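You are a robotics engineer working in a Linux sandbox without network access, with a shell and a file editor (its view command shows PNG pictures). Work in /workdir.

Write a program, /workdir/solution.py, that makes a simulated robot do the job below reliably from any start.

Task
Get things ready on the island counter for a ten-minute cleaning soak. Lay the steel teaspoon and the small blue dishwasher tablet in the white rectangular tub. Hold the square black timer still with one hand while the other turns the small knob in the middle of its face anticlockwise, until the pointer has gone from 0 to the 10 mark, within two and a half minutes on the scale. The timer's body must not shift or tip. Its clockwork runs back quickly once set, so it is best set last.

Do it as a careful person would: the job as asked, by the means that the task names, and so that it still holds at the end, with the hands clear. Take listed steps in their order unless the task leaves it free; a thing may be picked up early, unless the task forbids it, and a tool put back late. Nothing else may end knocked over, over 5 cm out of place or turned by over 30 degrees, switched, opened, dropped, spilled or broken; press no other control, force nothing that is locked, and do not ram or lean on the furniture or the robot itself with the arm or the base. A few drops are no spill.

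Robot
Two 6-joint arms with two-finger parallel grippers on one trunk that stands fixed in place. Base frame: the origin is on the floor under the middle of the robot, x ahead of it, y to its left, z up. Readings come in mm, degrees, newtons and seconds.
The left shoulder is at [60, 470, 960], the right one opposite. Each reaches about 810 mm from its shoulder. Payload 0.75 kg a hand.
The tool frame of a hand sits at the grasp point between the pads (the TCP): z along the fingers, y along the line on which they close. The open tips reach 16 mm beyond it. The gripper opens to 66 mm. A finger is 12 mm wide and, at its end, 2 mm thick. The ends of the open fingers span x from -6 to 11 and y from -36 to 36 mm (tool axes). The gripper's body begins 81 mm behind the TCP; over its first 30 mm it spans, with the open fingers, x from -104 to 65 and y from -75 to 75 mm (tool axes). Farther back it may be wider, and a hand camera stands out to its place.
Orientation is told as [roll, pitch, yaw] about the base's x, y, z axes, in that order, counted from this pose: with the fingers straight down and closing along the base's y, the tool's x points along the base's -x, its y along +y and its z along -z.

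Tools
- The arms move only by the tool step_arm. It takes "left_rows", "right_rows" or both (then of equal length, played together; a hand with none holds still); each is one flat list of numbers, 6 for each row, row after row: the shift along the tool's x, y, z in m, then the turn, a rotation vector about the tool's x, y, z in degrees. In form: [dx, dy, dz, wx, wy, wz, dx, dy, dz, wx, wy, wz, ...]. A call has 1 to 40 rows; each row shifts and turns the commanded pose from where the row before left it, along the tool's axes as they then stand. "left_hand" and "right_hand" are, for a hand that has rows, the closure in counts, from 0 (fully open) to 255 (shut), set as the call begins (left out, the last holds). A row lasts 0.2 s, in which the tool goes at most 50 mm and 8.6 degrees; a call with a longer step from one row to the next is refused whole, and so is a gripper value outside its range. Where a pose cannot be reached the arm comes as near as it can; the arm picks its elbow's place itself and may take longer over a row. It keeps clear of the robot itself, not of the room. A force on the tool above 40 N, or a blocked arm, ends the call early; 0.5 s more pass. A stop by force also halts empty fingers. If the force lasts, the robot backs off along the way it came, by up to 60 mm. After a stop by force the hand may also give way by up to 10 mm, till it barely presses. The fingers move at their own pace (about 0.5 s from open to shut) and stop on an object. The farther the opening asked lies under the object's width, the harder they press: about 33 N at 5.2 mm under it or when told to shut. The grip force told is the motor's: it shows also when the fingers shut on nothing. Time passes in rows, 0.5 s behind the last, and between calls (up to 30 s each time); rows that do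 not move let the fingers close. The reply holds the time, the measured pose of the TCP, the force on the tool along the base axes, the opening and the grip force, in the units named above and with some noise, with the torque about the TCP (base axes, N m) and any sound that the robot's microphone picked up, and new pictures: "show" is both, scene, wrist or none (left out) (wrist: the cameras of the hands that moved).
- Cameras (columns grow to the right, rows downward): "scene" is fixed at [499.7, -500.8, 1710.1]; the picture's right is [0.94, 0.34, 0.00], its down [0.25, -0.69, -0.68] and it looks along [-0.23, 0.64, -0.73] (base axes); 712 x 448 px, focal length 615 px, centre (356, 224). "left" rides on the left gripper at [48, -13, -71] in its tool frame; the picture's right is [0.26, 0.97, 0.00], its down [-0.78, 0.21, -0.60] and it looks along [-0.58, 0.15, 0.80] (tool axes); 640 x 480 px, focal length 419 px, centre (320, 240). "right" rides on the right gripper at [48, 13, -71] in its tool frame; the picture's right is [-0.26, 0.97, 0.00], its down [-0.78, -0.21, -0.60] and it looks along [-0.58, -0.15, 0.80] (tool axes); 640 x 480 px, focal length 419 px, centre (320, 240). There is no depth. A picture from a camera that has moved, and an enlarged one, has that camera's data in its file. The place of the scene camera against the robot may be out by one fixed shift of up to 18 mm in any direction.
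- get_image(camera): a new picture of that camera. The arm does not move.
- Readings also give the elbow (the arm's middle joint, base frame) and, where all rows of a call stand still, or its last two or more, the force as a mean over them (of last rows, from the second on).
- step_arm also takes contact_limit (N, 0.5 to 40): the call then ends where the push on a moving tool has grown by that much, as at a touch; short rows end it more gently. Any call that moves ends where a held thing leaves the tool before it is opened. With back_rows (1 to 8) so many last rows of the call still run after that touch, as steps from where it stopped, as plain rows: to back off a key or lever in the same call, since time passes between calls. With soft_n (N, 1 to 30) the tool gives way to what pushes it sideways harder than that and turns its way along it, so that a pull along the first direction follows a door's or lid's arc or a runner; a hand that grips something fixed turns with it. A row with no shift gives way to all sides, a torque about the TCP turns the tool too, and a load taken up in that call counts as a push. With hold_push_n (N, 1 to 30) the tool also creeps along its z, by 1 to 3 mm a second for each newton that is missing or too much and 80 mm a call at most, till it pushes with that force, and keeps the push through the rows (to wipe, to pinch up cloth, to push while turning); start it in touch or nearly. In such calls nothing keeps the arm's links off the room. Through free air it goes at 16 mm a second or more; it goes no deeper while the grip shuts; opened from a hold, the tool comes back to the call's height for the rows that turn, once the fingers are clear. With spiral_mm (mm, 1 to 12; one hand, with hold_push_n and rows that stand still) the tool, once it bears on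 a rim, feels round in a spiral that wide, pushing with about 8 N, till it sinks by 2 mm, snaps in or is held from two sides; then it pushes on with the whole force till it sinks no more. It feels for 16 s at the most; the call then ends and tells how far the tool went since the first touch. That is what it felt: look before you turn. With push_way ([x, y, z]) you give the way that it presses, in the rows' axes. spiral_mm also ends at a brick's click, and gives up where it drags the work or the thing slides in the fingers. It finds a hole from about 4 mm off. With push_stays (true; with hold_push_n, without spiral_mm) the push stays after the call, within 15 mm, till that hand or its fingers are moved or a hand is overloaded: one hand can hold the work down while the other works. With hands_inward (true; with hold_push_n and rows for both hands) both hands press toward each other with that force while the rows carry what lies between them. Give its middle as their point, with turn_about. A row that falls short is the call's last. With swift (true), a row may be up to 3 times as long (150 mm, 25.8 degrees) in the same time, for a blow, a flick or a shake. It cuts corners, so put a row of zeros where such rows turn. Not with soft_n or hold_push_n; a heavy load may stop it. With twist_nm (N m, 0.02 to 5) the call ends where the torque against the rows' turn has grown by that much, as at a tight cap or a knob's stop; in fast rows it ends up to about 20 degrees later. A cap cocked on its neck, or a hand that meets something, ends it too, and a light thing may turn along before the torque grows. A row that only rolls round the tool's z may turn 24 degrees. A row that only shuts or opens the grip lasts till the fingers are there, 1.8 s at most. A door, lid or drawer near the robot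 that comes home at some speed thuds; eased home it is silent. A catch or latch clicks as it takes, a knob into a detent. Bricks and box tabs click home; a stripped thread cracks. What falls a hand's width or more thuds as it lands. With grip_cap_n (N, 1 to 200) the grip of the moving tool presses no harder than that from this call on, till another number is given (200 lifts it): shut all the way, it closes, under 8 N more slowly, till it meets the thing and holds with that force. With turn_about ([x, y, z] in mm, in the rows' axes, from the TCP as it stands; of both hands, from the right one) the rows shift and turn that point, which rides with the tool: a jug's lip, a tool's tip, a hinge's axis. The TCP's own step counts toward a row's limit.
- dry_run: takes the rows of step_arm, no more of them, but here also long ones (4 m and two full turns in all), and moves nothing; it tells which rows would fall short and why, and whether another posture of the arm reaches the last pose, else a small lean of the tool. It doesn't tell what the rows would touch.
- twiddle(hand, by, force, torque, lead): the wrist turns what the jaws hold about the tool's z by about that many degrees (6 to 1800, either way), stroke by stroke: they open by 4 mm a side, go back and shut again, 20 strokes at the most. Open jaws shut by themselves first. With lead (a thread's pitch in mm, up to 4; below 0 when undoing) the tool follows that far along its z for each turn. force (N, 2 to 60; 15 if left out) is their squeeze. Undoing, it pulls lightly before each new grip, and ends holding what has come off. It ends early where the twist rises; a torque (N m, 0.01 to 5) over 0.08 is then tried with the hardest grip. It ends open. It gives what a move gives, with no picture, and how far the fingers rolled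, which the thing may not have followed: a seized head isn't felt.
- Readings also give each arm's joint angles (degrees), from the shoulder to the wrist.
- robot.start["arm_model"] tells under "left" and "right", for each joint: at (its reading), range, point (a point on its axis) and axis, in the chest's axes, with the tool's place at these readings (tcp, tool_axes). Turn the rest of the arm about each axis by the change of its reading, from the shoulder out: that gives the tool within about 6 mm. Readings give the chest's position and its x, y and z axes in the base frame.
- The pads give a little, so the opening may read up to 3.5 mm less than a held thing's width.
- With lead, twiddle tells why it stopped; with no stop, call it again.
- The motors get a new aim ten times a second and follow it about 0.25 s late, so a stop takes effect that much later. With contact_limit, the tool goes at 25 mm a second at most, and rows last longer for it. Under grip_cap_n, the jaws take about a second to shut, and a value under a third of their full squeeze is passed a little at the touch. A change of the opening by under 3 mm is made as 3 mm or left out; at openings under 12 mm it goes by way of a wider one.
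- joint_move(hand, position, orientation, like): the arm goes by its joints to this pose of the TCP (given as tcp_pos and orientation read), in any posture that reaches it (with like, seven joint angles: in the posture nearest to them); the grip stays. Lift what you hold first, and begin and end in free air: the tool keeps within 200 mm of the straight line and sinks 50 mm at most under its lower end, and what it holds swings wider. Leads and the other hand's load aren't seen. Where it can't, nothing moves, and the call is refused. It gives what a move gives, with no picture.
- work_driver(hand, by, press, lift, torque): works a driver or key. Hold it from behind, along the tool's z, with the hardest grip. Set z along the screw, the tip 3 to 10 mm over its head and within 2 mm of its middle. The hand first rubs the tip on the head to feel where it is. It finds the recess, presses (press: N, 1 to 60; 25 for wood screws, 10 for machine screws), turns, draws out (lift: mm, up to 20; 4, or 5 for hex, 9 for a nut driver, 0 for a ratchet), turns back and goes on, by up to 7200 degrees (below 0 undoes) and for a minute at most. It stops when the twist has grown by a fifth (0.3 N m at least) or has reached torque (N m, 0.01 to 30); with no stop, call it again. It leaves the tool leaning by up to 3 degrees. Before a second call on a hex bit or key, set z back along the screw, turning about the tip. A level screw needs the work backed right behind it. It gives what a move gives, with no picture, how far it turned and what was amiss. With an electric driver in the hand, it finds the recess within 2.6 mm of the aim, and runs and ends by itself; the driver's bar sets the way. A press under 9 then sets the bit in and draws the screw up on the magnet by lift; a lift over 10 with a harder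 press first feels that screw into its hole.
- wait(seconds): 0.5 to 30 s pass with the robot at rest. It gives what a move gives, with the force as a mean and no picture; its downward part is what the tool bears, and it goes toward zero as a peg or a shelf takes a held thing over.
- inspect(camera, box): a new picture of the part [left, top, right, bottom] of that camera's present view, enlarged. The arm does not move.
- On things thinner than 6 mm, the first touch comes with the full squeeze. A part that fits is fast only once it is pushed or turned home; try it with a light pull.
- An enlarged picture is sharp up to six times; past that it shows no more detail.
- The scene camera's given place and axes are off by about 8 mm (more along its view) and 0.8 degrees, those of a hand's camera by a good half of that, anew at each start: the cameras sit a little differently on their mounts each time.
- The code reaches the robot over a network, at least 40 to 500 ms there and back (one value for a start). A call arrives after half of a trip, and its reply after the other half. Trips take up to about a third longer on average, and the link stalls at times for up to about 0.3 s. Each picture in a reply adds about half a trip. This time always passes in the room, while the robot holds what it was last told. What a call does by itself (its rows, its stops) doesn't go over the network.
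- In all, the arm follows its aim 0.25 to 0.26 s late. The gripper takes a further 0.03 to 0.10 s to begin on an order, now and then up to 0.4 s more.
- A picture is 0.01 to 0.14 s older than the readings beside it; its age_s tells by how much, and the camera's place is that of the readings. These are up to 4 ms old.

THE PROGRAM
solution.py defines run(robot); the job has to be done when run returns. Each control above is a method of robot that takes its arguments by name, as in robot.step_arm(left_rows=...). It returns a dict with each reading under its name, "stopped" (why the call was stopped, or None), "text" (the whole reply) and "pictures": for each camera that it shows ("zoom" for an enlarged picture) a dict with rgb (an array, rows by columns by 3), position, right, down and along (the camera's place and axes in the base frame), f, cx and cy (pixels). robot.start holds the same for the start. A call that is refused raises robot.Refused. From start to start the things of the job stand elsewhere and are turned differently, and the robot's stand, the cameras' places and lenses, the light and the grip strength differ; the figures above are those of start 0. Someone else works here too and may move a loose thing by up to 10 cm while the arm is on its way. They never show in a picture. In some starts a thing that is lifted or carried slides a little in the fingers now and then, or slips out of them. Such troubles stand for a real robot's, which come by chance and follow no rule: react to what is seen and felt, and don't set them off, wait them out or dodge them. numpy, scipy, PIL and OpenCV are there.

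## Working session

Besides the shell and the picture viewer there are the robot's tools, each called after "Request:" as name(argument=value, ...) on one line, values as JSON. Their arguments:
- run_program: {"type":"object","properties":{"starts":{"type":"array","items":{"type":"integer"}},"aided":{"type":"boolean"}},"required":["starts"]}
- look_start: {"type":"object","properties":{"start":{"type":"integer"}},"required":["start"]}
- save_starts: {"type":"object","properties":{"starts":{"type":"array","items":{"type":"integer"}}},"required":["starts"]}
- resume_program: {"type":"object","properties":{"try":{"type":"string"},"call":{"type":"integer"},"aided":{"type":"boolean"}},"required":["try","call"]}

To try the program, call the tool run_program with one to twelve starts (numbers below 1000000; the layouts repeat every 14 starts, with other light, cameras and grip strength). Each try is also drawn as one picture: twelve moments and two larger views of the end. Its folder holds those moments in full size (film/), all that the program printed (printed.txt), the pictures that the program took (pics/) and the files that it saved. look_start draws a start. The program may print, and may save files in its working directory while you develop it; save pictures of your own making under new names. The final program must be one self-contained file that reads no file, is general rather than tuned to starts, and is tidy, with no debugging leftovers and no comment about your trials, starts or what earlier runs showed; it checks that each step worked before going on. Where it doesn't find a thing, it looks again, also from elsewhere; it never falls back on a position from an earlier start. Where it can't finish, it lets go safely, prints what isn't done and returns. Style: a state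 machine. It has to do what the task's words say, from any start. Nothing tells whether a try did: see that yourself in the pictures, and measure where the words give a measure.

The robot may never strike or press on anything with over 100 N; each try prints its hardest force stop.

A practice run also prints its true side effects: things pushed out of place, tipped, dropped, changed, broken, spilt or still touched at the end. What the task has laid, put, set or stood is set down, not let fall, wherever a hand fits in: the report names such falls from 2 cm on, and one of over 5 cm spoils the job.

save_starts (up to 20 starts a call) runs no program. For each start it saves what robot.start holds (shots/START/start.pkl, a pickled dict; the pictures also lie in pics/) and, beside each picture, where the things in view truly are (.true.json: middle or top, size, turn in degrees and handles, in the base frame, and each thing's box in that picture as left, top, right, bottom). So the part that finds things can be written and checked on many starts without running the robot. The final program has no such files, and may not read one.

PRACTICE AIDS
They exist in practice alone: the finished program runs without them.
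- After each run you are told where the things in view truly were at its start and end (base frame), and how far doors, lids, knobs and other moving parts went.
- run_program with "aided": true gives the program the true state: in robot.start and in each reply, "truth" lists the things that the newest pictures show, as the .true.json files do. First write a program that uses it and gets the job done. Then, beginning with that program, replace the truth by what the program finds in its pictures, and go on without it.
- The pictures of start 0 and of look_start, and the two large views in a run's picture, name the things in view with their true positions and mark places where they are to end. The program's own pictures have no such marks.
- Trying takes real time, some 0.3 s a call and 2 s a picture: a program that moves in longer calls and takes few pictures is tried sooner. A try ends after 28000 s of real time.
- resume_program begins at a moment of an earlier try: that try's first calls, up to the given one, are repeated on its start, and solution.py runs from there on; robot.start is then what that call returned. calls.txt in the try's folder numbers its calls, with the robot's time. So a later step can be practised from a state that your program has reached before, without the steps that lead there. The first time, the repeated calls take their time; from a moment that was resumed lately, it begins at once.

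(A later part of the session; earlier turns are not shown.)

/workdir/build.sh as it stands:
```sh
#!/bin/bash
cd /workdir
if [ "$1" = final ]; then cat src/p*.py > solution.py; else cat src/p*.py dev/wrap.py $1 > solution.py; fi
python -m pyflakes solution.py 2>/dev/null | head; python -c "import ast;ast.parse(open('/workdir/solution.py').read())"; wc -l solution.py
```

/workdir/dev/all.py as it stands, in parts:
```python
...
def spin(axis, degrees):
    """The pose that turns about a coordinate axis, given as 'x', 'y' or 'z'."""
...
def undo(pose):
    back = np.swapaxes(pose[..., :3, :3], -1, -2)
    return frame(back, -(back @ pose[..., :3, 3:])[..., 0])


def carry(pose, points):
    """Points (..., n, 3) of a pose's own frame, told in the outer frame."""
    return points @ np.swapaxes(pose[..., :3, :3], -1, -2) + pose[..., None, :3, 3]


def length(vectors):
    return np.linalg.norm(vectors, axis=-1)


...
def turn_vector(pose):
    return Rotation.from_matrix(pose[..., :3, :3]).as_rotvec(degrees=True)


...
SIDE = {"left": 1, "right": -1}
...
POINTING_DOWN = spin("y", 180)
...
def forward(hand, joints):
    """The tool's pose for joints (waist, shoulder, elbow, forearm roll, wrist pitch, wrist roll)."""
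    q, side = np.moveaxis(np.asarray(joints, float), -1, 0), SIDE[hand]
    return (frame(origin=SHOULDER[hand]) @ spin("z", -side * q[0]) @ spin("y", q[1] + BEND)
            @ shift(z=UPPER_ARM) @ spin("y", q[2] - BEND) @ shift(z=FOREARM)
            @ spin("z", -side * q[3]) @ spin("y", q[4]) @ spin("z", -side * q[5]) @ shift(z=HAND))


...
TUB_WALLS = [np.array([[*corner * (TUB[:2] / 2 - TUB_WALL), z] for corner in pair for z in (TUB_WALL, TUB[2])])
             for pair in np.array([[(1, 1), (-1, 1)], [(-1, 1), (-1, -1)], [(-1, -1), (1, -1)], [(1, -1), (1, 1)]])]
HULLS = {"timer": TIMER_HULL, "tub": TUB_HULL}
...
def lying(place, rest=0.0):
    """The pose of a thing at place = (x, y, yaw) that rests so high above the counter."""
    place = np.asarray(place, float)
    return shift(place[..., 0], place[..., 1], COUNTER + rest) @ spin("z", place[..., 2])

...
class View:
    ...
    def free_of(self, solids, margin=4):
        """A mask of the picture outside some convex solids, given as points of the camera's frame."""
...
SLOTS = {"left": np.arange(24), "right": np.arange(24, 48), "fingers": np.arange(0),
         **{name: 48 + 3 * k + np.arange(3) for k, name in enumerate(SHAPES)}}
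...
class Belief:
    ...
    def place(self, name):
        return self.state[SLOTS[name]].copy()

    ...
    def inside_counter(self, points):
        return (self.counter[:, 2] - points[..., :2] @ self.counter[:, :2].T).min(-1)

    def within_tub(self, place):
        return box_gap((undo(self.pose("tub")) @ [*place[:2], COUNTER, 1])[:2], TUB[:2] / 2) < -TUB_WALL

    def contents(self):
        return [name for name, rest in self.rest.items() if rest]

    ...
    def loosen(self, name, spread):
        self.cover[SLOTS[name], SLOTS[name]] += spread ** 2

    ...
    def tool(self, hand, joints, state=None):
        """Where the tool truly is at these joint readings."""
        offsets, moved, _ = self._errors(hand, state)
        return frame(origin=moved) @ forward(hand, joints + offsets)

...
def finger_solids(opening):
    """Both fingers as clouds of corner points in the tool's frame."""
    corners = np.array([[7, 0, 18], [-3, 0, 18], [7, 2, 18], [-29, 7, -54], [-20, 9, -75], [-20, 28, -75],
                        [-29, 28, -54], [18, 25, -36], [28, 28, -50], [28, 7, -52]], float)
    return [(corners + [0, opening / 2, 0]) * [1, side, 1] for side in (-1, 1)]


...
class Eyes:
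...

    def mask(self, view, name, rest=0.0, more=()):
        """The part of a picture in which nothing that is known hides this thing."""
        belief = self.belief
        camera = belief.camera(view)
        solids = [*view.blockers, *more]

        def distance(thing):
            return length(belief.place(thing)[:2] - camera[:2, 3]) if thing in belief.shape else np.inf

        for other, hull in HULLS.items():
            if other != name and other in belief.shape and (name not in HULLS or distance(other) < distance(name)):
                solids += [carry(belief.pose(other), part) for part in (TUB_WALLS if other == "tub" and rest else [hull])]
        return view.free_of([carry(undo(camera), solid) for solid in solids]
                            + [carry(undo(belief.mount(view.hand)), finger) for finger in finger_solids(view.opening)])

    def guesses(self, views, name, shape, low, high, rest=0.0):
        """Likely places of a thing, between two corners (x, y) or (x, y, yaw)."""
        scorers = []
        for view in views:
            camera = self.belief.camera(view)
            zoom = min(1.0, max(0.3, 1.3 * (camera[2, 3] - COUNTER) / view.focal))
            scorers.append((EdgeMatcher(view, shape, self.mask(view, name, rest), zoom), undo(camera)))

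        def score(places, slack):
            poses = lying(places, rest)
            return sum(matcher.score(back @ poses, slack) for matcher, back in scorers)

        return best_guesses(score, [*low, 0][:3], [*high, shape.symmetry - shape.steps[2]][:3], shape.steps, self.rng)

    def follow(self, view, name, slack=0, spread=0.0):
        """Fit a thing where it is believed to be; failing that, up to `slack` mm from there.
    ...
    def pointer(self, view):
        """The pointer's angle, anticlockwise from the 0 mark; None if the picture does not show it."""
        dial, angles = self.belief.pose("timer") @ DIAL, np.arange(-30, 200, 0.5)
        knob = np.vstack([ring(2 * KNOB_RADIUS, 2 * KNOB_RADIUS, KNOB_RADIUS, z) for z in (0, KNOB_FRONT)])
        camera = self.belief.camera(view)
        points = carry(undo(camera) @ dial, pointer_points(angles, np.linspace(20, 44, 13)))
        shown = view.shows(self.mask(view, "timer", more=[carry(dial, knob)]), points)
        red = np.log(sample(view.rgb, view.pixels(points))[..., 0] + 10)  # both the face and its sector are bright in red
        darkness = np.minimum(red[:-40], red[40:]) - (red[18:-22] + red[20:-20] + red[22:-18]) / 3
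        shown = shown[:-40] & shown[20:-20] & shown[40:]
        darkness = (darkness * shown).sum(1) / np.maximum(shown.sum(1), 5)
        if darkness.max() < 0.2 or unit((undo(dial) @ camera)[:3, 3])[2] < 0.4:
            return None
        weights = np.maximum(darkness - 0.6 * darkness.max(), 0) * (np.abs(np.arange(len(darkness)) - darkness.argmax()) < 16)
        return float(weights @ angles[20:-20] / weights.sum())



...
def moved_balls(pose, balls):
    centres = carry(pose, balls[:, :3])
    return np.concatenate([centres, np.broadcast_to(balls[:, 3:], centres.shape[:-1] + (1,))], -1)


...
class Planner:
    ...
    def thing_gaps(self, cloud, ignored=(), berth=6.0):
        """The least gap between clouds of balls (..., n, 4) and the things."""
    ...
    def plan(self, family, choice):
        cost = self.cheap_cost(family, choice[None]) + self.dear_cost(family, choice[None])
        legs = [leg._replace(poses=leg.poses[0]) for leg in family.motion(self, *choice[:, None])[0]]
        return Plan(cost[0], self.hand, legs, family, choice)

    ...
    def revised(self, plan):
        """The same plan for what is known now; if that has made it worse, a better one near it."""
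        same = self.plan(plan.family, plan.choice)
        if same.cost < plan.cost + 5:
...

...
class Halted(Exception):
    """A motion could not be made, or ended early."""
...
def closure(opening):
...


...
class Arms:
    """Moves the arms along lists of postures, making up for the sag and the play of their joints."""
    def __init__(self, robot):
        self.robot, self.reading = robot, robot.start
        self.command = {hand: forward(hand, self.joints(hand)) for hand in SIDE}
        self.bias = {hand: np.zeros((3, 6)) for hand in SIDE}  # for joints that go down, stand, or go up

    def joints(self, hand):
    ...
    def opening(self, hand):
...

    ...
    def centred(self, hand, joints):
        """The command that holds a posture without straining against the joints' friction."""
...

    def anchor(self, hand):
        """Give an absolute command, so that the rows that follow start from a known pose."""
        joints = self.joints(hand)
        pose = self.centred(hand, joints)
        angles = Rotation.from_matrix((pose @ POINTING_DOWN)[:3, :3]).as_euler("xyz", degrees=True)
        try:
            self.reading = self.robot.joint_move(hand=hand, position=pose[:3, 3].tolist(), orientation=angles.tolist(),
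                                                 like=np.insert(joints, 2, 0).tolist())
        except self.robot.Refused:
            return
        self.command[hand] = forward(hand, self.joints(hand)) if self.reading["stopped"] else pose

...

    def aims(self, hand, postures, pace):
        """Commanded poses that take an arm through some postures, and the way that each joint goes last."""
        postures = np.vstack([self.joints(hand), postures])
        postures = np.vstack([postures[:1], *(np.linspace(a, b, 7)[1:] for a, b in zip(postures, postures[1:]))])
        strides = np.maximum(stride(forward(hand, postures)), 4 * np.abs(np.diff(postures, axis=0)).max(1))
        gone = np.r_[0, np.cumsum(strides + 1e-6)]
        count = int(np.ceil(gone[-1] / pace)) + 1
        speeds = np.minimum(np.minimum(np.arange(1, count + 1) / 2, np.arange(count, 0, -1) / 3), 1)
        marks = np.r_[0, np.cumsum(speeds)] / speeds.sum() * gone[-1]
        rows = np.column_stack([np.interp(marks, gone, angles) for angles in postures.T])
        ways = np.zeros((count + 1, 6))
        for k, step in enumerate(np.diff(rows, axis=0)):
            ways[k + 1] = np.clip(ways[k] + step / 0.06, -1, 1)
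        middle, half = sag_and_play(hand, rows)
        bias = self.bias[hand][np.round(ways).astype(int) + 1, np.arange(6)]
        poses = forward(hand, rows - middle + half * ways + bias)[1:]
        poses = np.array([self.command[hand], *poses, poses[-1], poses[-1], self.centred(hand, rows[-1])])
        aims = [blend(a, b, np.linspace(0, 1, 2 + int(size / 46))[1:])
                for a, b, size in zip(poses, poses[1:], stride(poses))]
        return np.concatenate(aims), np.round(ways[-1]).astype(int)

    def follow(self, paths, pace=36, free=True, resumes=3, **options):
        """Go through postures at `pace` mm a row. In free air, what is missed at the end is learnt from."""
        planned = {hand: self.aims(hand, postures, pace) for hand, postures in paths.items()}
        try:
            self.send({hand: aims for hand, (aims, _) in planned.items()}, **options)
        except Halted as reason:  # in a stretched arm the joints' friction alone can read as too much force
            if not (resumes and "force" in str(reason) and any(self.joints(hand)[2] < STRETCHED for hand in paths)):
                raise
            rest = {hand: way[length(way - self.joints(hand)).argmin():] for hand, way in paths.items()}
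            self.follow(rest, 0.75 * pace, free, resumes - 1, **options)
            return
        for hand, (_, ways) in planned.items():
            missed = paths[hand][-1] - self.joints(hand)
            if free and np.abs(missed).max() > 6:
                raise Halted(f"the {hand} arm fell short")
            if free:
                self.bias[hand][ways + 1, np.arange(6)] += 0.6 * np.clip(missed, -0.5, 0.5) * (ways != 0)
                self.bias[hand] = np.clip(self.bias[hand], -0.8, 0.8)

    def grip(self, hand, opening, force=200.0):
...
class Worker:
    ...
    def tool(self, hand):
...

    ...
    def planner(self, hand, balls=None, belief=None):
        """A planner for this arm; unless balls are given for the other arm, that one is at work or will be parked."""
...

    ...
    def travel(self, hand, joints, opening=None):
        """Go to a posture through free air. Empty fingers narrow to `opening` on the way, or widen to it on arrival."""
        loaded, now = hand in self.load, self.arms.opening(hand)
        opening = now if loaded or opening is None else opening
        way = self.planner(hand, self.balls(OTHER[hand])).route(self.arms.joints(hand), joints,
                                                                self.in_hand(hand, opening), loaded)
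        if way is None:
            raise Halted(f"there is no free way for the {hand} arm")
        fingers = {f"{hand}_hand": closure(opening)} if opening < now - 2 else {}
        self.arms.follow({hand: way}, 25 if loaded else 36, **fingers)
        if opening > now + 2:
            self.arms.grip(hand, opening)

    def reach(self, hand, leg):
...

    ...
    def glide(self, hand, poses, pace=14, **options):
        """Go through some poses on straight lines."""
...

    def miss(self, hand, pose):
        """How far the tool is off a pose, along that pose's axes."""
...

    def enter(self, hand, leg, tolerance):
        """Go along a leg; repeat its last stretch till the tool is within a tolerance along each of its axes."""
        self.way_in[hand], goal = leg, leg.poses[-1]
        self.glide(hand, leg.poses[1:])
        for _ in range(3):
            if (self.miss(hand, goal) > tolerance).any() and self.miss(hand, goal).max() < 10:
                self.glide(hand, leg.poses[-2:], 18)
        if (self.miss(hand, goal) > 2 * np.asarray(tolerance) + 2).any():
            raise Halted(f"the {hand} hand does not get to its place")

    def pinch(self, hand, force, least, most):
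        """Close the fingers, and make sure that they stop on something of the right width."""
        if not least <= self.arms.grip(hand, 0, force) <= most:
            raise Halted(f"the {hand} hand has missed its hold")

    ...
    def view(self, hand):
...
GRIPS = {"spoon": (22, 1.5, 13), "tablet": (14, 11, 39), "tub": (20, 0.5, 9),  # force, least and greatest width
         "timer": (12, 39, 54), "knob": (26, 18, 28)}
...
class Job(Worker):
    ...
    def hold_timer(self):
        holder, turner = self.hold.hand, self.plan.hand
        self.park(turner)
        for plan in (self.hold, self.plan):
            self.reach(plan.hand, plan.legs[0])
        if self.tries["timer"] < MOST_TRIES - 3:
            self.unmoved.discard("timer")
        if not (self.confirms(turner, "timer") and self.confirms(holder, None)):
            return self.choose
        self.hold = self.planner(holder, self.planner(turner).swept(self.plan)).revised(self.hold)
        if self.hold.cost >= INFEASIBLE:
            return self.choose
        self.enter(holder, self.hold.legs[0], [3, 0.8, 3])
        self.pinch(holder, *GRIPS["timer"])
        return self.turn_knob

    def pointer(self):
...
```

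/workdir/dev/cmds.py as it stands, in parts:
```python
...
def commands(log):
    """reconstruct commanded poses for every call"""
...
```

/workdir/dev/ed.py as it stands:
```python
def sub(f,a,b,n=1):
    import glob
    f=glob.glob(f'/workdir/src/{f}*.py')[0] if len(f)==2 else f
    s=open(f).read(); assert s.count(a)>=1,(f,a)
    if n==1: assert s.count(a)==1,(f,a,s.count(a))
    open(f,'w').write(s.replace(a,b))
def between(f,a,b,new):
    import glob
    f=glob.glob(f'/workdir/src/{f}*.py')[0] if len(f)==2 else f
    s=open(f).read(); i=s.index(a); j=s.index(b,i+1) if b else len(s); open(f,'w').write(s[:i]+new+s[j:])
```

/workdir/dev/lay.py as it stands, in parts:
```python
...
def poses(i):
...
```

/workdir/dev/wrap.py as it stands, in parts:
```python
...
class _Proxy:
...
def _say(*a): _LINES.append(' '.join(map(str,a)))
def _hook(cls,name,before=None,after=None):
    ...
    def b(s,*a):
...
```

```bash
cd /workdir/dev && export OMP_NUM_THREADS=1 OPENBLAS_NUM_THREADS=1 && python - <<'E'
from ed import *
between('p7','    def enter(self, hand, leg, tolerance):','    def pinch(self',
'''    def enter(self, hand, leg, tolerance):
        """Go along a leg, and correct the tool's place till it is about within a tolerance along each of its axes."""
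        self.way_in[hand], goal = leg, leg.poses[-1]
        self.glide(hand, leg.poses[1:])
        for leniency in (1, 1.2, 1.5, 2):
            if (self.miss(hand, goal) < leniency * np.asarray(tolerance)).all() or self.miss(hand, goal).max() > 10:
                break
            self.glide(hand, [goal])
        if (self.miss(hand, goal) > 2 * np.asarray(tolerance) + 2).any():
            raise Halted(f"the {hand} hand does not get to its place")

''')
sub('p6','''        self.bias = {hand: np.zeros((3, 6)) for hand in SIDE}  # for joints that go down, stand, or go up
''','''        self.adrift = set(SIDE)  # hands whose commanded pose is known only roughly, as it is after a stop
        self.bias = {hand: np.zeros((3, 6)) for hand in SIDE}  # for joints that go down, stand, or go up
''')
between('p6','    def anchor(self, hand):','    def aims(self',
'''    def note(self, commands):
        """Keep track of the commanded poses after a call; a stop sets them to about the measured ones."""
        for hand, pose in commands.items():
            self.command[hand] = forward(hand, self.joints(hand)) if self.reading["stopped"] else pose
        if self.reading["stopped"]:
            self.adrift |= set(commands)
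            raise Halted(self.reading["stopped"])

    def anchor(self, hand):
        """Give a hand that is adrift an absolute command, so that the rows that follow start from a known pose."""
        if hand in self.adrift:
            joints = self.joints(hand)
            pose = self.centred(hand, joints)
            angles = Rotation.from_matrix((pose @ POINTING_DOWN)[:3, :3]).as_euler("xyz", degrees=True)
            with contextlib.suppress(self.robot.Refused):
                self.reading = self.robot.joint_move(hand=hand, position=pose[:3, 3].tolist(),
                                                     orientation=angles.tolist(), like=np.insert(joints, 2, 0).tolist())
                self.adrift.remove(hand)
                self.note({hand: pose})

    def send(self, aims, **options):
        """Play lists of commanded poses, one list for each hand that moves."""
        count = max(len(poses) for poses in aims.values())
        aims = {hand: list(poses) + [poses[-1]] * (count - len(poses)) for hand, poses in aims.items()}
        for first in range(0, count, 40):
            parts, rows = {hand: poses[first:first + 40] for hand, poses in aims.items()}, {}
            for hand, part in parts.items():
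                steps = undo(np.array([self.command[hand], *part[:-1]])) @ part
                rows[f"{hand}_rows"] = np.hstack([steps[:, :3, 3] / 1000, turn_vector(steps)]).ravel().tolist()
            try:
                self.reading = self.robot.step_arm(**rows, **options)
            except self.robot.Refused as refusal:
                raise Halted(str(refusal)) from refusal
            self.note({hand: part[-1] for hand, part in parts.items()})

''')
sub('p6','''            if free:
                self.bias[hand][ways + 1, np.arange(6)] += 0.6 * np.clip(missed, -0.5, 0.5) * (ways != 0)
                self.bias[hand] = np.clip(self.bias[hand], -0.8, 0.8)
''','''            if free and np.abs(missed).max() < 1.8 and hand not in self.adrift:  # else it has not come to rest
                self.bias[hand][ways + 1, np.arange(6)] += 0.5 * np.clip(missed, -0.6, 0.6) * (ways != 0)
                self.bias[hand] = np.clip(self.bias[hand], -0.8, 0.8)
''')
sub('p7','''        self.arms.follow({hand: way}, 25 if loaded else 36, **fingers)
''','''        self.arms.follow({hand: way}, 25 if loaded else 36, **fingers)
        self.arms.anchor(hand)
''')
sub('p8','''        self.pinch(holder, *GRIPS["timer"])
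''','''        self.pinch(holder, *GRIPS["timer"])
        self.belief.loosen("timer", 1.2)
''')
between('p4','    def mask(self, view, name','    def guesses(self',
'''    def past_fingers(self, view, solids):
        """The part of a picture that is hidden neither by the hand's own fingers nor by these convex solids."""
        camera, mount = self.belief.camera(view), self.belief.mount(view.hand)
        return view.free_of([carry(undo(camera), solid) for solid in solids]
                            + [carry(undo(mount), finger) for finger in finger_solids(view.opening)])

    def mask(self, view, name, rest=0.0):
        """The part of a picture in which nothing that is known hides this thing."""
        belief, solids = self.belief, list(view.blockers)
        eye = belief.camera(view)[:2, 3]
        away = {thing: length(belief.place(thing)[:2] - eye) for thing in HULLS if thing in belief.shape}
        for other, distance in away.items():
            if distance < away.get(name, np.inf):
                parts = TUB_WALLS if other == "tub" and rest else [HULLS[other]]
                solids += [carry(belief.pose(other), part) for part in parts]
        return self.past_fingers(view, solids)

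''')
sub('p4','''self.mask(view, "timer", more=[carry(dial, knob)])''','''self.past_fingers(view, [carry(dial, knob)])''')
sub('p4','''[:3, 3])[2] < 0.4:''','''[:3, 3])[2] < 0.35:''')
E
cd .. && ./build.sh && cd dev && python t8.py 017_start60 017_start69 140
```

```text
1970 solution.py
017_start60 43s [np.float64(0.55), np.float64(0.56), np.float64(0.93)] tim [-10   3   0] tub [-11   5   1] tab [-12   3   0] spo [-11   3   1]
017_start69 24s [np.float64(0.72), np.float64(0.91)] tim [-1  1  0] tub [ 0 -1  0] tab [-1  0  0] spo [-1  0 -1]
140 15s [np.float64(0.89)] tim [-5 -3  0] tub [-4 -4  0] tab [-5 -3  0] spo [-4 -3  0]
```

```bash
cd /workdir/dev && cat > faults.py <<'E'

# ---- dev only: faked troubles
_F={}
def _fake_move(s,name,lo=35,hi=100):
    rng=_F['rng']; b=s.belief
    if name not in b.shape: return
    for _ in range(500):
        d=rng.uniform(lo,hi)*spin('z',rng.uniform(0,360))[:3,0]+Z*rng.uniform(-30,30)
        place=b.place(name)+d; P=s.planner('left')
        if b.inside_counter(place)>(55 if name in HULLS else 35) and not (name not in HULLS and b.within_tub(place)) and P.thing_gaps(moved_balls(lying(place),b.shape[name].balls),[name]+b.contents())>12:
            b.state[SLOTS[name]]=place
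            if name=='tub':
                s.home=s.home+d
                for t in b.contents(): b.state[SLOTS[t]]+=d*[1,1,0]
            _say('FAULT move',name,d); _TRAIL.append(f'<move {name} {length(d[:2]):.0f}>'); return
def _once(key):
    if key in _F['todo']: _F['todo'].remove(key); return True
def _init(s,robot):
    _F['rng']=rng=np.random.default_rng(int(robot.start['pictures']['scene']['rgb'].sum()))
    _F['todo']=[_MOVES[rng.integers(len(_MOVES))],_DROPS[rng.integers(len(_DROPS))]]
_MOVES=['spoon','tablet','tub spoon','tub tablet','timer seek','timer plan','late spoon','late tablet']
_DROPS=['drop spoon','drop tablet','drop tablet']
_hook(Job,'__init__',_init)
_hook(Job,'plan_transfer',lambda s: _once(s.target) and _fake_move(s,s.target))
_hook(Job,'carry_over',lambda s: _once('tub '+s.target) and _fake_move(s,'tub'))
_hook(Job,'plan_timer',lambda s: (_once('timer seek') or ('timer' in s.unmoved and _once('timer plan'))) and _fake_move(s,'timer'))
def _late(s):
    if _once('late '+s.target):
        d=_F['rng'].uniform(22,40)*spin('z',_F['rng'].uniform(0,360))[:3,0]; s.belief.state[SLOTS[s.target]]+=d
        s.plan=s.planner(s.plan.hand).revised(s.plan); _TRAIL.append(f'<late {s.target}>'); _say('FAULT late',d)
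        s.reach(s.plan.hand,s.plan.legs[0])
_hook(Job,'pick',_late)
_follow=Arms.follow
def _follow2(s,paths,pace=36,*a,**k):
    job=_F.get('job')
    if pace==25 and job.load and _once('drop '+job.target):
        (hand,way),=paths.items(); n=int(_F['rng'].integers(1,len(way)))
        _follow(s,{hand:way[:n]},pace,*a,**k); _TRAIL.append(f'<drop {job.target} {job.tool(hand)[:3,3].round()}>'); _say('FAULT drop')
        s.send({hand:[s.command[hand]]},**{f'{hand}_hand':closure(s.opening(hand)+14)}); s.send({hand:[s.command[hand]]},**{f'{hand}_hand':255})
        paths={hand:way[n:]}
    return _follow(s,paths,pace,*a,**k)
Arms.follow=_follow2
_hook(Job,'run',lambda s:_F.update(job=s))
E
cd .. && ./build.sh dev/faults.py
```

```text
2013 solution.py
```

Request:
run_program(starts=[70,71,72,73,74,77,78,79,80,81,82,83])

```text
start 70: the program ran to its end; ended at 424 s after 124 calls; force stops 0; side effects: timer was pushed out of place; teaspoon was let fall 3 cm into its place; picture: runs/019_start70/film.png
truly, at the start (base frame, mm): teaspoon middle [331.0, 124.0, 956.0], turned 27.0 degrees; white spoon tub top [490.0, 120.0, 954.0], turned 0.0 degrees; dishwasher tablet middle [343.0, 34.0, 958.0], turned -3.0 degrees; visual timer middle [465.0, -91.0, 1048.0], turned -87.0 degrees; timer dial middle [421.0, -94.0, 1048.0], turned to 0.0 degrees (shut 0.0, open 330.0); spoon tub middle [490.0, 120.0, 984.0], turned 0.0 degrees
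truly, at the end (base frame, mm): teaspoon middle [303.0, 149.0, 953.0], turned 6.0 degrees; visual timer middle [457.0, -25.0, 1048.0], turned -106.0 degrees; timer dial middle [414.0, -13.0, 1048.0], turned to 56.9 degrees (shut 0.0, open 330.0); spoon tub middle [489.0, 140.0, 984.0], turned -6.0 degrees; island baking cupboard top drawer middle [610.0, 93.0, 811.0], slid to 0.0 (shut 0.0, open 225.0)
truly, parts that move: timer dial turns from 0 (shut) to 330 (open) degrees: 0 at the start, 0 to 68.3 on the way, 56.9 at the end; island baking cupboard top drawer slides from 0 (shut) to 225 (open) mm: 0 at the start, 0 to 0 on the way, 0 at the end
Halted: the spoon has slipped out
Not done: laying the teaspoon in the tub
take pick <drop spoon [ 348.  120. 1099.]> reco seek:spo sear sear pick seek:tab seek:tim <move timer 83> seek:tim seek:tim turn cpu 85 calls 125

start 71: the program ran to its end; ended at 411 s after 111 calls; force stops 0; side effects: none; picture: runs/019_start71/film.png
truly, at the start (base frame, mm): teaspoon middle [380.0, 30.0, 955.0], turned 0.0 degrees; white spoon tub top [666.0, 64.0, 954.0], turned 94.0 degrees; dishwasher tablet middle [431.0, 110.0, 958.0], turned -5.0 degrees; visual timer middle [410.0, -105.0, 1048.0], turned 126.0 degrees; timer dial middle [446.0, -79.0, 1048.0], turned to 0.0 degrees (shut 0.0, open 330.0)
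truly, at the end (base frame, mm): teaspoon middle [650.0, 70.0, 960.0], turned -85.0 degrees; white spoon tub top [661.0, 66.0, 954.0], turned 93.0 degrees; dishwasher tablet middle [685.0, 98.0, 962.0], turned 3.0 degrees; visual timer middle [410.0, -105.0, 1048.0], turned 126.0 degrees; timer dial middle [446.0, -79.0, 1048.0], turned to 0.0 degrees (shut 0.0, open 330.0)
truly, parts that move: timer dial turns from 0 (shut) to 330 (open) degrees: 0 at the start, 0 to 0 on the way, 0 at the end; island baking cupboard top drawer slides from 0 (shut) to 225 (open) mm: 0 at the start, 0 to 0 on the way, 0 at the end
Halted: the tablet has slipped out
Not done: setting the timer to ten minutes
take slid seek:tub pick seek:spo pick <drop tablet [ 452.  107. 1050.]> reco seek:tab sear pick seek:tab slid seek:tub seek:tim <move timer 40> cpu 1330 calls 112

start 72: the program ran to its end; ended at 484 s after 140 calls; force stops 0; side effects: none; picture: runs/019_start72/film.png
truly, at the start (base frame, mm): teaspoon middle [410.0, 192.0, 956.0], turned -93.0 degrees; white spoon tub top [609.0, 200.0, 954.0], turned 98.0 degrees; dishwasher tablet middle [369.0, 71.0, 958.0], turned 2.0 degrees; visual timer middle [510.0, 3.0, 1048.0], turned -5.0 degrees; timer dial middle [506.0, -41.0, 1048.0], turned to 0.0 degrees (shut 0.0, open 330.0); spoon tub middle [609.0, 200.0, 984.0], turned 98.0 degrees
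truly, at the end (base frame, mm): teaspoon middle [616.0, 195.0, 960.0], turned -80.0 degrees; white spoon tub top [608.0, 200.0, 954.0], turned 98.0 degrees; dishwasher tablet middle [594.0, 219.0, 967.0], turned 6.0 degrees; visual timer middle [510.0, 4.0, 1048.0], turned -5.0 degrees; timer dial middle [506.0, -40.0, 1048.0], turned to 57.4 degrees (shut 0.0, open 330.0); spoon tub middle [608.0, 200.0, 984.0], turned 98.0 degrees
truly, parts that move: timer dial turns from 0 (shut) to 330 (open) degrees: 0 at the start, 0 to 68.5 on the way, 57.4 at the end; island baking cupboard top drawer slides from 0 (shut) to 225 (open) mm: 0 at the start, 0 to 0 on the way, 0 at the end
Halted: the left hand has missed its hold
Halted: the spoon has slipped out
The spoon and the tablet are in the tub, and the timer is set.
take <late spoon> pick reco seek:tim seek:tub seek:spo pick <drop spoon [ 431.  200. 1034.]> reco seek:spo sear sear pick seek:spo pick seek:tab seek:tim turn cpu 90 calls 141

start 73: the program ran to its end; ended at 613 s after 162 calls; force stops 0; side effects: none; picture: runs/019_start73/film.png
truly, at the start (base frame, mm): teaspoon middle [384.0, 56.0, 956.0], turned 18.0 degrees; white spoon tub top [632.0, 17.0, 954.0], turned -1.0 degrees; dishwasher tablet middle [415.0, -105.0, 958.0], turned -92.0 degrees; visual timer middle [506.0, -160.0, 1048.0], turned -92.0 degrees; timer dial middle [462.0, -159.0, 1048.0], turned to 0.0 degrees (shut 0.0, open 330.0)
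truly, at the end (base frame, mm): teaspoon middle [627.0, 26.0, 960.0], turned -9.0 degrees; visual timer middle [504.0, -161.0, 1048.0], turned -91.0 degrees; timer dial middle [460.0, -160.0, 1048.0], turned to 55.2 degrees (shut 0.0, open 330.0); spoon tub middle [632.0, 19.0, 984.0], turned -3.0 degrees; island baking cupboard top drawer middle [660.0, 43.0, 811.0], slid to 0.0 (shut 0.0, open 225.0); muffin cup middle [659.0, 53.0, 801.0], turned -180.0 degrees; muffin cup middle [759.0, 55.0, 801.0], turned -180.0 degrees
truly, parts that move: timer dial turns from 0 (shut) to 330 (open) degrees: 0 at the start, 0 to 67.7 on the way, 55.2 at the end; island baking cupboard top drawer slides from 0 (shut) to 225 (open) mm: 0 at the start, 0 to 0 on the way, 0 at the end
Halted: the left hand has missed its hold
Halted: the spoon has slipped out
The spoon and the tablet are in the tub, and the timer is set.
take slid seek:tub <late spoon> pick reco seek:tim seek:tub seek:spo pick <drop spoon [ 375.   64. 1060.]> reco seek:spo sear pick seek:spo pick seek:tab pick seek:tab slid seek:tub seek:tim turn cpu 111 calls 163

start 74: the program ran to its end; ended at 431 s after 115 calls; force stops 0; side effects: none; picture: runs/019_start74/film.png
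truly, at the start (base frame, mm): teaspoon middle [380.0, 180.0, 955.0], turned 0.0 degrees; white spoon tub top [658.0, 195.0, 954.0], turned 163.0 degrees; dishwasher tablet middle [396.0, 237.0, 958.0], turned -3.0 degrees; visual timer middle [403.0, 36.0, 1048.0], turned 47.0 degrees; timer dial middle [435.0, 5.0, 1048.0], turned to 0.0 degrees (shut 0.0, open 330.0); spoon tub middle [658.0, 195.0, 984.0], turned 163.0 degrees
truly, at the end (base frame, mm): teaspoon middle [649.0, 202.0, 960.0], turned 2.0 degrees; white spoon tub top [658.0, 195.0, 954.0], turned 163.0 degrees; dishwasher tablet middle [701.0, 158.0, 962.0], turned 30.0 degrees; visual timer middle [402.0, 35.0, 1048.0], turned 47.0 degrees; timer dial middle [435.0, 4.0, 1048.0], turned to 55.7 degrees (shut 0.0, open 330.0); spoon tub middle [658.0, 195.0, 984.0], turned 163.0 degrees
truly, parts that move: timer dial turns from 0 (shut) to 330 (open) degrees: 0 at the start, 0 to 69.3 on the way, 55.7 at the end
Halted: the spoon has slipped out
The spoon and the tablet are in the tub, and the timer is set.
take pick <drop spoon [ 414.  198. 1055.]> reco seek:spo sear pick seek:spo <move tablet 53> seek:tab pick seek:tab seek:tim turn cpu 85 calls 116

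start 77: the simulator could not run this start; take another

start 78: the program ran to its end; ended at 362 s after 100 calls; force stops 0; side effects: dish tab was dropped, not set down; dishwasher tablet was let fall 9 cm into its place; picture: runs/019_start78/film.png
truly, at the start (base frame, mm): teaspoon middle [376.0, 9.0, 956.0], turned -57.0 degrees; white spoon tub top [663.0, 137.0, 954.0], turned 8.0 degrees; dishwasher tablet middle [372.0, 138.0, 958.0], turned 31.0 degrees; visual timer middle [535.0, -103.0, 1048.0], turned 2.0 degrees; timer dial middle [536.0, -147.0, 1048.0], turned to 0.0 degrees (shut 0.0, open 330.0)
truly, at the end (base frame, mm): teaspoon middle [651.0, 127.0, 960.0], turned 3.0 degrees; white spoon tub top [659.0, 138.0, 954.0], turned 6.0 degrees; dishwasher tablet middle [627.0, 151.0, 972.0], turned 143.0 degrees; visual timer middle [540.0, -70.0, 1048.0], turned -8.0 degrees; timer dial middle [534.0, -114.0, 1048.0], turned to 57.5 degrees (shut 0.0, open 330.0); spoon tub middle [659.0, 138.0, 984.0], turned 6.0 degrees
truly, parts that move: timer dial turns from 0 (shut) to 330 (open) degrees: 0 at the start, 0 to 68.5 on the way, 57.5 at the end
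Halted: the tablet has slipped out
The spoon and the tablet are in the tub, and the timer is set.
take pick seek:spo slid seek:tub pick <drop tablet [ 562.  169. 1071.]> reco seek:tab slid seek:tub seek:tim <move timer 89> seek:tim seek:tim turn cpu 87 calls 101

start 79: the program ran to its end; ended at 301 s after 81 calls; force stops 0; side effects: none; picture: runs/019_start79/film.png
truly, at the start (base frame, mm): teaspoon middle [470.0, 162.0, 956.0], turned -79.0 degrees; dishwasher tablet middle [493.0, 19.0, 958.0], turned -161.0 degrees; visual timer middle [622.0, 21.0, 1048.0], turned -53.0 degrees; timer dial middle [586.0, -5.0, 1048.0], turned to 0.0 degrees (shut 0.0, open 330.0); spoon tub middle [636.0, 287.0, 984.0], turned -81.0 degrees
truly, at the end (base frame, mm): dishwasher tablet middle [664.0, 331.0, 962.0], turned -76.0 degrees; visual timer middle [622.0, 22.0, 1048.0], turned -53.0 degrees; timer dial middle [586.0, -5.0, 1048.0], turned to 55.9 degrees (shut 0.0, open 330.0); spoon tub middle [636.0, 287.0, 984.0], turned -81.0 degrees
truly, parts that move: timer dial turns from 0 (shut) to 330 (open) degrees: 0 at the start, 0 to 67.6 on the way, 55.9 at the end; island baking cupboard top drawer slides from 0 (shut) to 225 (open) mm: 0 at the start, 0 to 0 on the way, 0 at the end
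Halted: the tablet has slipped out
The spoon and the tablet are in the tub, and the timer is set.
take pick seek:spo pick <drop tablet [ 430.   67. 1047.]> reco seek:tab pick seek:tab seek:tim <move timer 36> turn cpu 75 calls 82

start 80: the program did not end by itself; ended at 60 s after 22 calls; force stops 0; side effects: none; picture: runs/019_start80/film.png
truly, at the start (base frame, mm): teaspoon middle [316.0, 84.0, 956.0], turned 113.0 degrees; white spoon tub top [602.0, 73.0, 954.0], turned -156.0 degrees; dishwasher tablet middle [333.0, -176.0, 958.0], turned -151.0 degrees; visual timer middle [547.0, -136.0, 1048.0], turned -139.0 degrees; timer dial middle [518.0, -103.0, 1048.0], turned to 0.0 degrees (shut 0.0, open 330.0); spoon tub middle [602.0, 73.0, 984.0], turned -156.0 degrees
truly, at the end (base frame, mm): teaspoon middle [316.0, 84.0, 956.0], turned 113.0 degrees; white spoon tub top [602.0, 73.0, 954.0], turned -156.0 degrees; dishwasher tablet middle [333.0, -176.0, 958.0], turned -151.0 degrees; visual timer middle [547.0, -136.0, 1048.0], turned -139.0 degrees; timer dial middle [518.0, -103.0, 1048.0], turned to 0.0 degrees (shut 0.0, open 330.0)
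truly, parts that move: timer dial turns from 0 (shut) to 330 (open) degrees: 0 at the start, 0 to 0 on the way, 0 at the end

start 81: the program ran to its end; ended at 386 s after 104 calls; force stops 0; side effects: dish tab was dropped, not set down; dishwasher tablet was let fall 9 cm into its place; picture: runs/019_start81/film.png
truly, at the start (base frame, mm): teaspoon middle [492.0, 294.0, 956.0], turned -27.0 degrees; white spoon tub top [686.0, 257.0, 954.0], turned -173.0 degrees; dishwasher tablet middle [542.0, 181.0, 958.0], turned -128.0 degrees; visual timer middle [472.0, 69.0, 1048.0], turned -7.0 degrees; timer dial middle [467.0, 25.0, 1048.0], turned to 0.0 degrees (shut 0.0, open 330.0); spoon tub middle [686.0, 257.0, 984.0], turned -173.0 degrees
truly, at the end (base frame, mm): teaspoon middle [656.0, 267.0, 960.0], turned 1.0 degrees; white spoon tub top [663.0, 263.0, 954.0], turned -173.0 degrees; dishwasher tablet middle [510.0, 177.0, 958.0], turned -45.0 degrees; visual timer middle [473.0, 70.0, 1048.0], turned -7.0 degrees; timer dial middle [468.0, 25.0, 1048.0], turned to 57.4 degrees (shut 0.0, open 330.0); spoon tub middle [663.0, 263.0, 984.0], turned -173.0 degrees
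truly, parts that move: timer dial turns from 0 (shut) to 330 (open) degrees: 0 at the start, 0 to 69 on the way, 57.4 at the end
Halted: the tablet has slipped out
Not done: laying the tablet in the tub
take pick seek:spo pick <drop tablet [ 563.  200. 1067.]> reco seek:tab sear slid seek:tub <move timer 43> seek:tim seek:tim turn cpu 660 calls 105

start 82: the program ran to its end; ended at 328 s after 95 calls; force stops 0; side effects: dish tab was dropped, not set down; dishwasher tablet was let fall 10 cm into its place; picture: runs/019_start82/film.png
truly, at the start (base frame, mm): teaspoon middle [420.0, 78.0, 956.0], turned 56.0 degrees; white spoon tub top [599.0, 145.0, 954.0], turned 172.0 degrees; dishwasher tablet middle [416.0, -78.0, 958.0], turned -29.0 degrees; visual timer middle [600.0, -92.0, 1048.0], turned -37.0 degrees; timer dial middle [573.0, -128.0, 1048.0], turned to 0.0 degrees (shut 0.0, open 330.0); spoon tub middle [599.0, 145.0, 984.0], turned 172.0 degrees
truly, at the end (base frame, mm): 
truly, parts that move: timer dial turns from 0 (shut) to 330 (open) degrees: 0 at the start, 0 to 0 on the way, 0 at the end
Halted: the tablet has slipped out
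The spoon and the tablet are in the tub, and the timer is set.
take pick seek:spo pick <move tub 38> <drop tablet [ 525.   53. 1069.]> reco seek:tab sear seek:tim turn cpu 79 calls 96

start 83: the simulator could not run this start; take another
```

```bash
cd /workdir/runs && free -m | head -2 && ls 019_start80 019_start82 019_start77 019_start83 2>&1 | tr '\n' ' '; echo; cat 019_start80/printed.txt; tail -3 019_start80/calls.txt | cut -c1-200; echo ---82; grep -v glided 019_start82/trace.txt | cut -c1-190; tail -3 019_start82/calls.txt | cut -c1-200
```

```text
               total        used        free      shared  buff/cache   available
Mem:            3984         331        3662          13         214        3653
019_start77: pics printed.txt solution.py  019_start80: calls.txt film film.png pics printed.txt solution.py  019_start82: calls.txt film film.png log.pkl pics printed.txt solution.py trace.txt  019_start83: pics printed.txt solution.py 
20 56.5 s step_arm
21 58.9 s step_arm
22 59.8 s step_arm
---82
   6.0 #4 take_stock stock 
     agreement 0.95
  61.3 #23 plan_transfer spoon 
  61.3 #23 approach spoon  plan l 2.3 [   0.     2.7   24.2    5.2    0.3    4.    -0.1    0.3 -143.7   -0.3   -0.7    0.     0.    11.3]
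     look l 30.1 tub:30/30*[-0.2  0.  -0.1] spoon:66/72*[-0.7  0.   0.1]
  72.6 #26 pick spoon 
     entered [ 1.5 -0.8 -1.5] dz 1.9
     grip 5.6
  80.3 #29 carry_over spoon 
     look l 5.6 tub:60/60*[-0.5  0.  -0.2]
  89.7 #31 lay spoon  plan l 0.9 [   0.     2.7   24.2    5.2    0.3    4.    -0.1    0.3 -143.7   -0.3   -0.7    0.     0.    11.3]
     entered [ 0.3 -1.6 -1.5] dz 1.3
  97.5 #34 seek spoon ['spoon']
     look l 66.0 tub:69/69*[-0.1  0.2 -0.1]
     found spoon [592.4 164.2 366.6] 4.0 0 moved [173.2  81.9 310.4]
 102.7 #37 plan_transfer tablet 
 102.7 #37 approach tablet  plan l 4.8 [ -0.1   2.1 -35.6  -0.6   0.6  -4.2   0.2  -0.6 -21.9   0.3   0.3   3.1   0.4   0. ]
     look l 52.1 timer:137/144*[-0.4 -0.1 -0.1] tub:24/24 tablet:56/56*[-0.1  0.4 -0.3]
 116.7 #39 pick tablet 
     entered [-0.2 -1.5  0.7] dz -0.5
     grip 25.4
FAULT move tub [ 30.6 -22.4   3.2]
 125.4 #42 carry_over tablet 
FAULT drop
 139.1 #46 recover tablet 
 139.1 #46 seek tablet ['tablet']
     look l 65.7 tub:39/137 spoon:5/72
     look l 65.7 timer:25/26*[-0.7  0.4 -0.1] tub:39/173 spoon:6/60
     look l 65.7 timer:41/46*[-0.3 -0.2  0.2] tub:28/167 spoon:12/72
 161.9 #53 search tablet ['tablet']
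     look l 65.7 timer:93/100*[0.4 0.  0.4] tub:54/216 spoon:15/56
     look r 66.0 timer:230/234*[ 0.5  0.1 -0.5] tub:72/231 spoon:18/59
     look l 65.7 timer:80/94*[0.1 0.  0.1] tub:49/165 spoon:14/63
     look r 66.0 timer:223/233*[-0.2  0.1 -0.1] tub:49/259 spoon:20/68
     look l 65.7 timer:57/58*[ 0.1 -0.2  0. ]
     look r 66.0 tub:8/14
     look l 65.7 tub:30/93 spoon:4/21
     look r 66.0 
     found tablet [607.7  76.4 352.1] 4.0 2 moved [191.1 149.6 200.7]
 239.3 #73 plan_timer timer 
 239.3 #73 seek timer ['timer']
     look r 66.0 timer:230/234*[ 0.5 -0.4 -0.1] tub:36/198 spoon:22/65
     found timer [596.  -93.7 233. ] 0.0 0 moved [ 0.5 -0.4 -0.1]
 271.7 #76 plan_timer timer 
 271.7 #76 hold_timer timer  plan r 2.6 [-22.6   0.    9.2] hold 1.5 [67.7 -6.2 -0.1  1.7  0.6] 72
     look r 45.9 timer:91/95*[ 0.6 -0.4 -0.2]
     look l 65.7 timer:33/75
     entered [-0.4  0.4 -0.7] dz 0.7
     grip 45.0
 303.9 #85 turn_knob timer 
     look r 45.9 timer:93/95*[-0.6  0.1  0.4]
     pointer -0.2
     entered [0.8 0.2 0.3] dz 0.5
     grip 23.2
 321.5 #92 check_pointer timer 
     look r 46.2 timer:87/90*[ 0.1 -0.2 -0.2]
     pointer 62.1
 322.6 #93 let_go timer 
     look r 46.2 timer:89/92*[-0.1 -0.2 -0.1]
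     pointer 56.5
 327.9 #96 finish timer 
93 324.2 s step_arm
94 326.8 s step_arm
95 327.9 s step_arm
```

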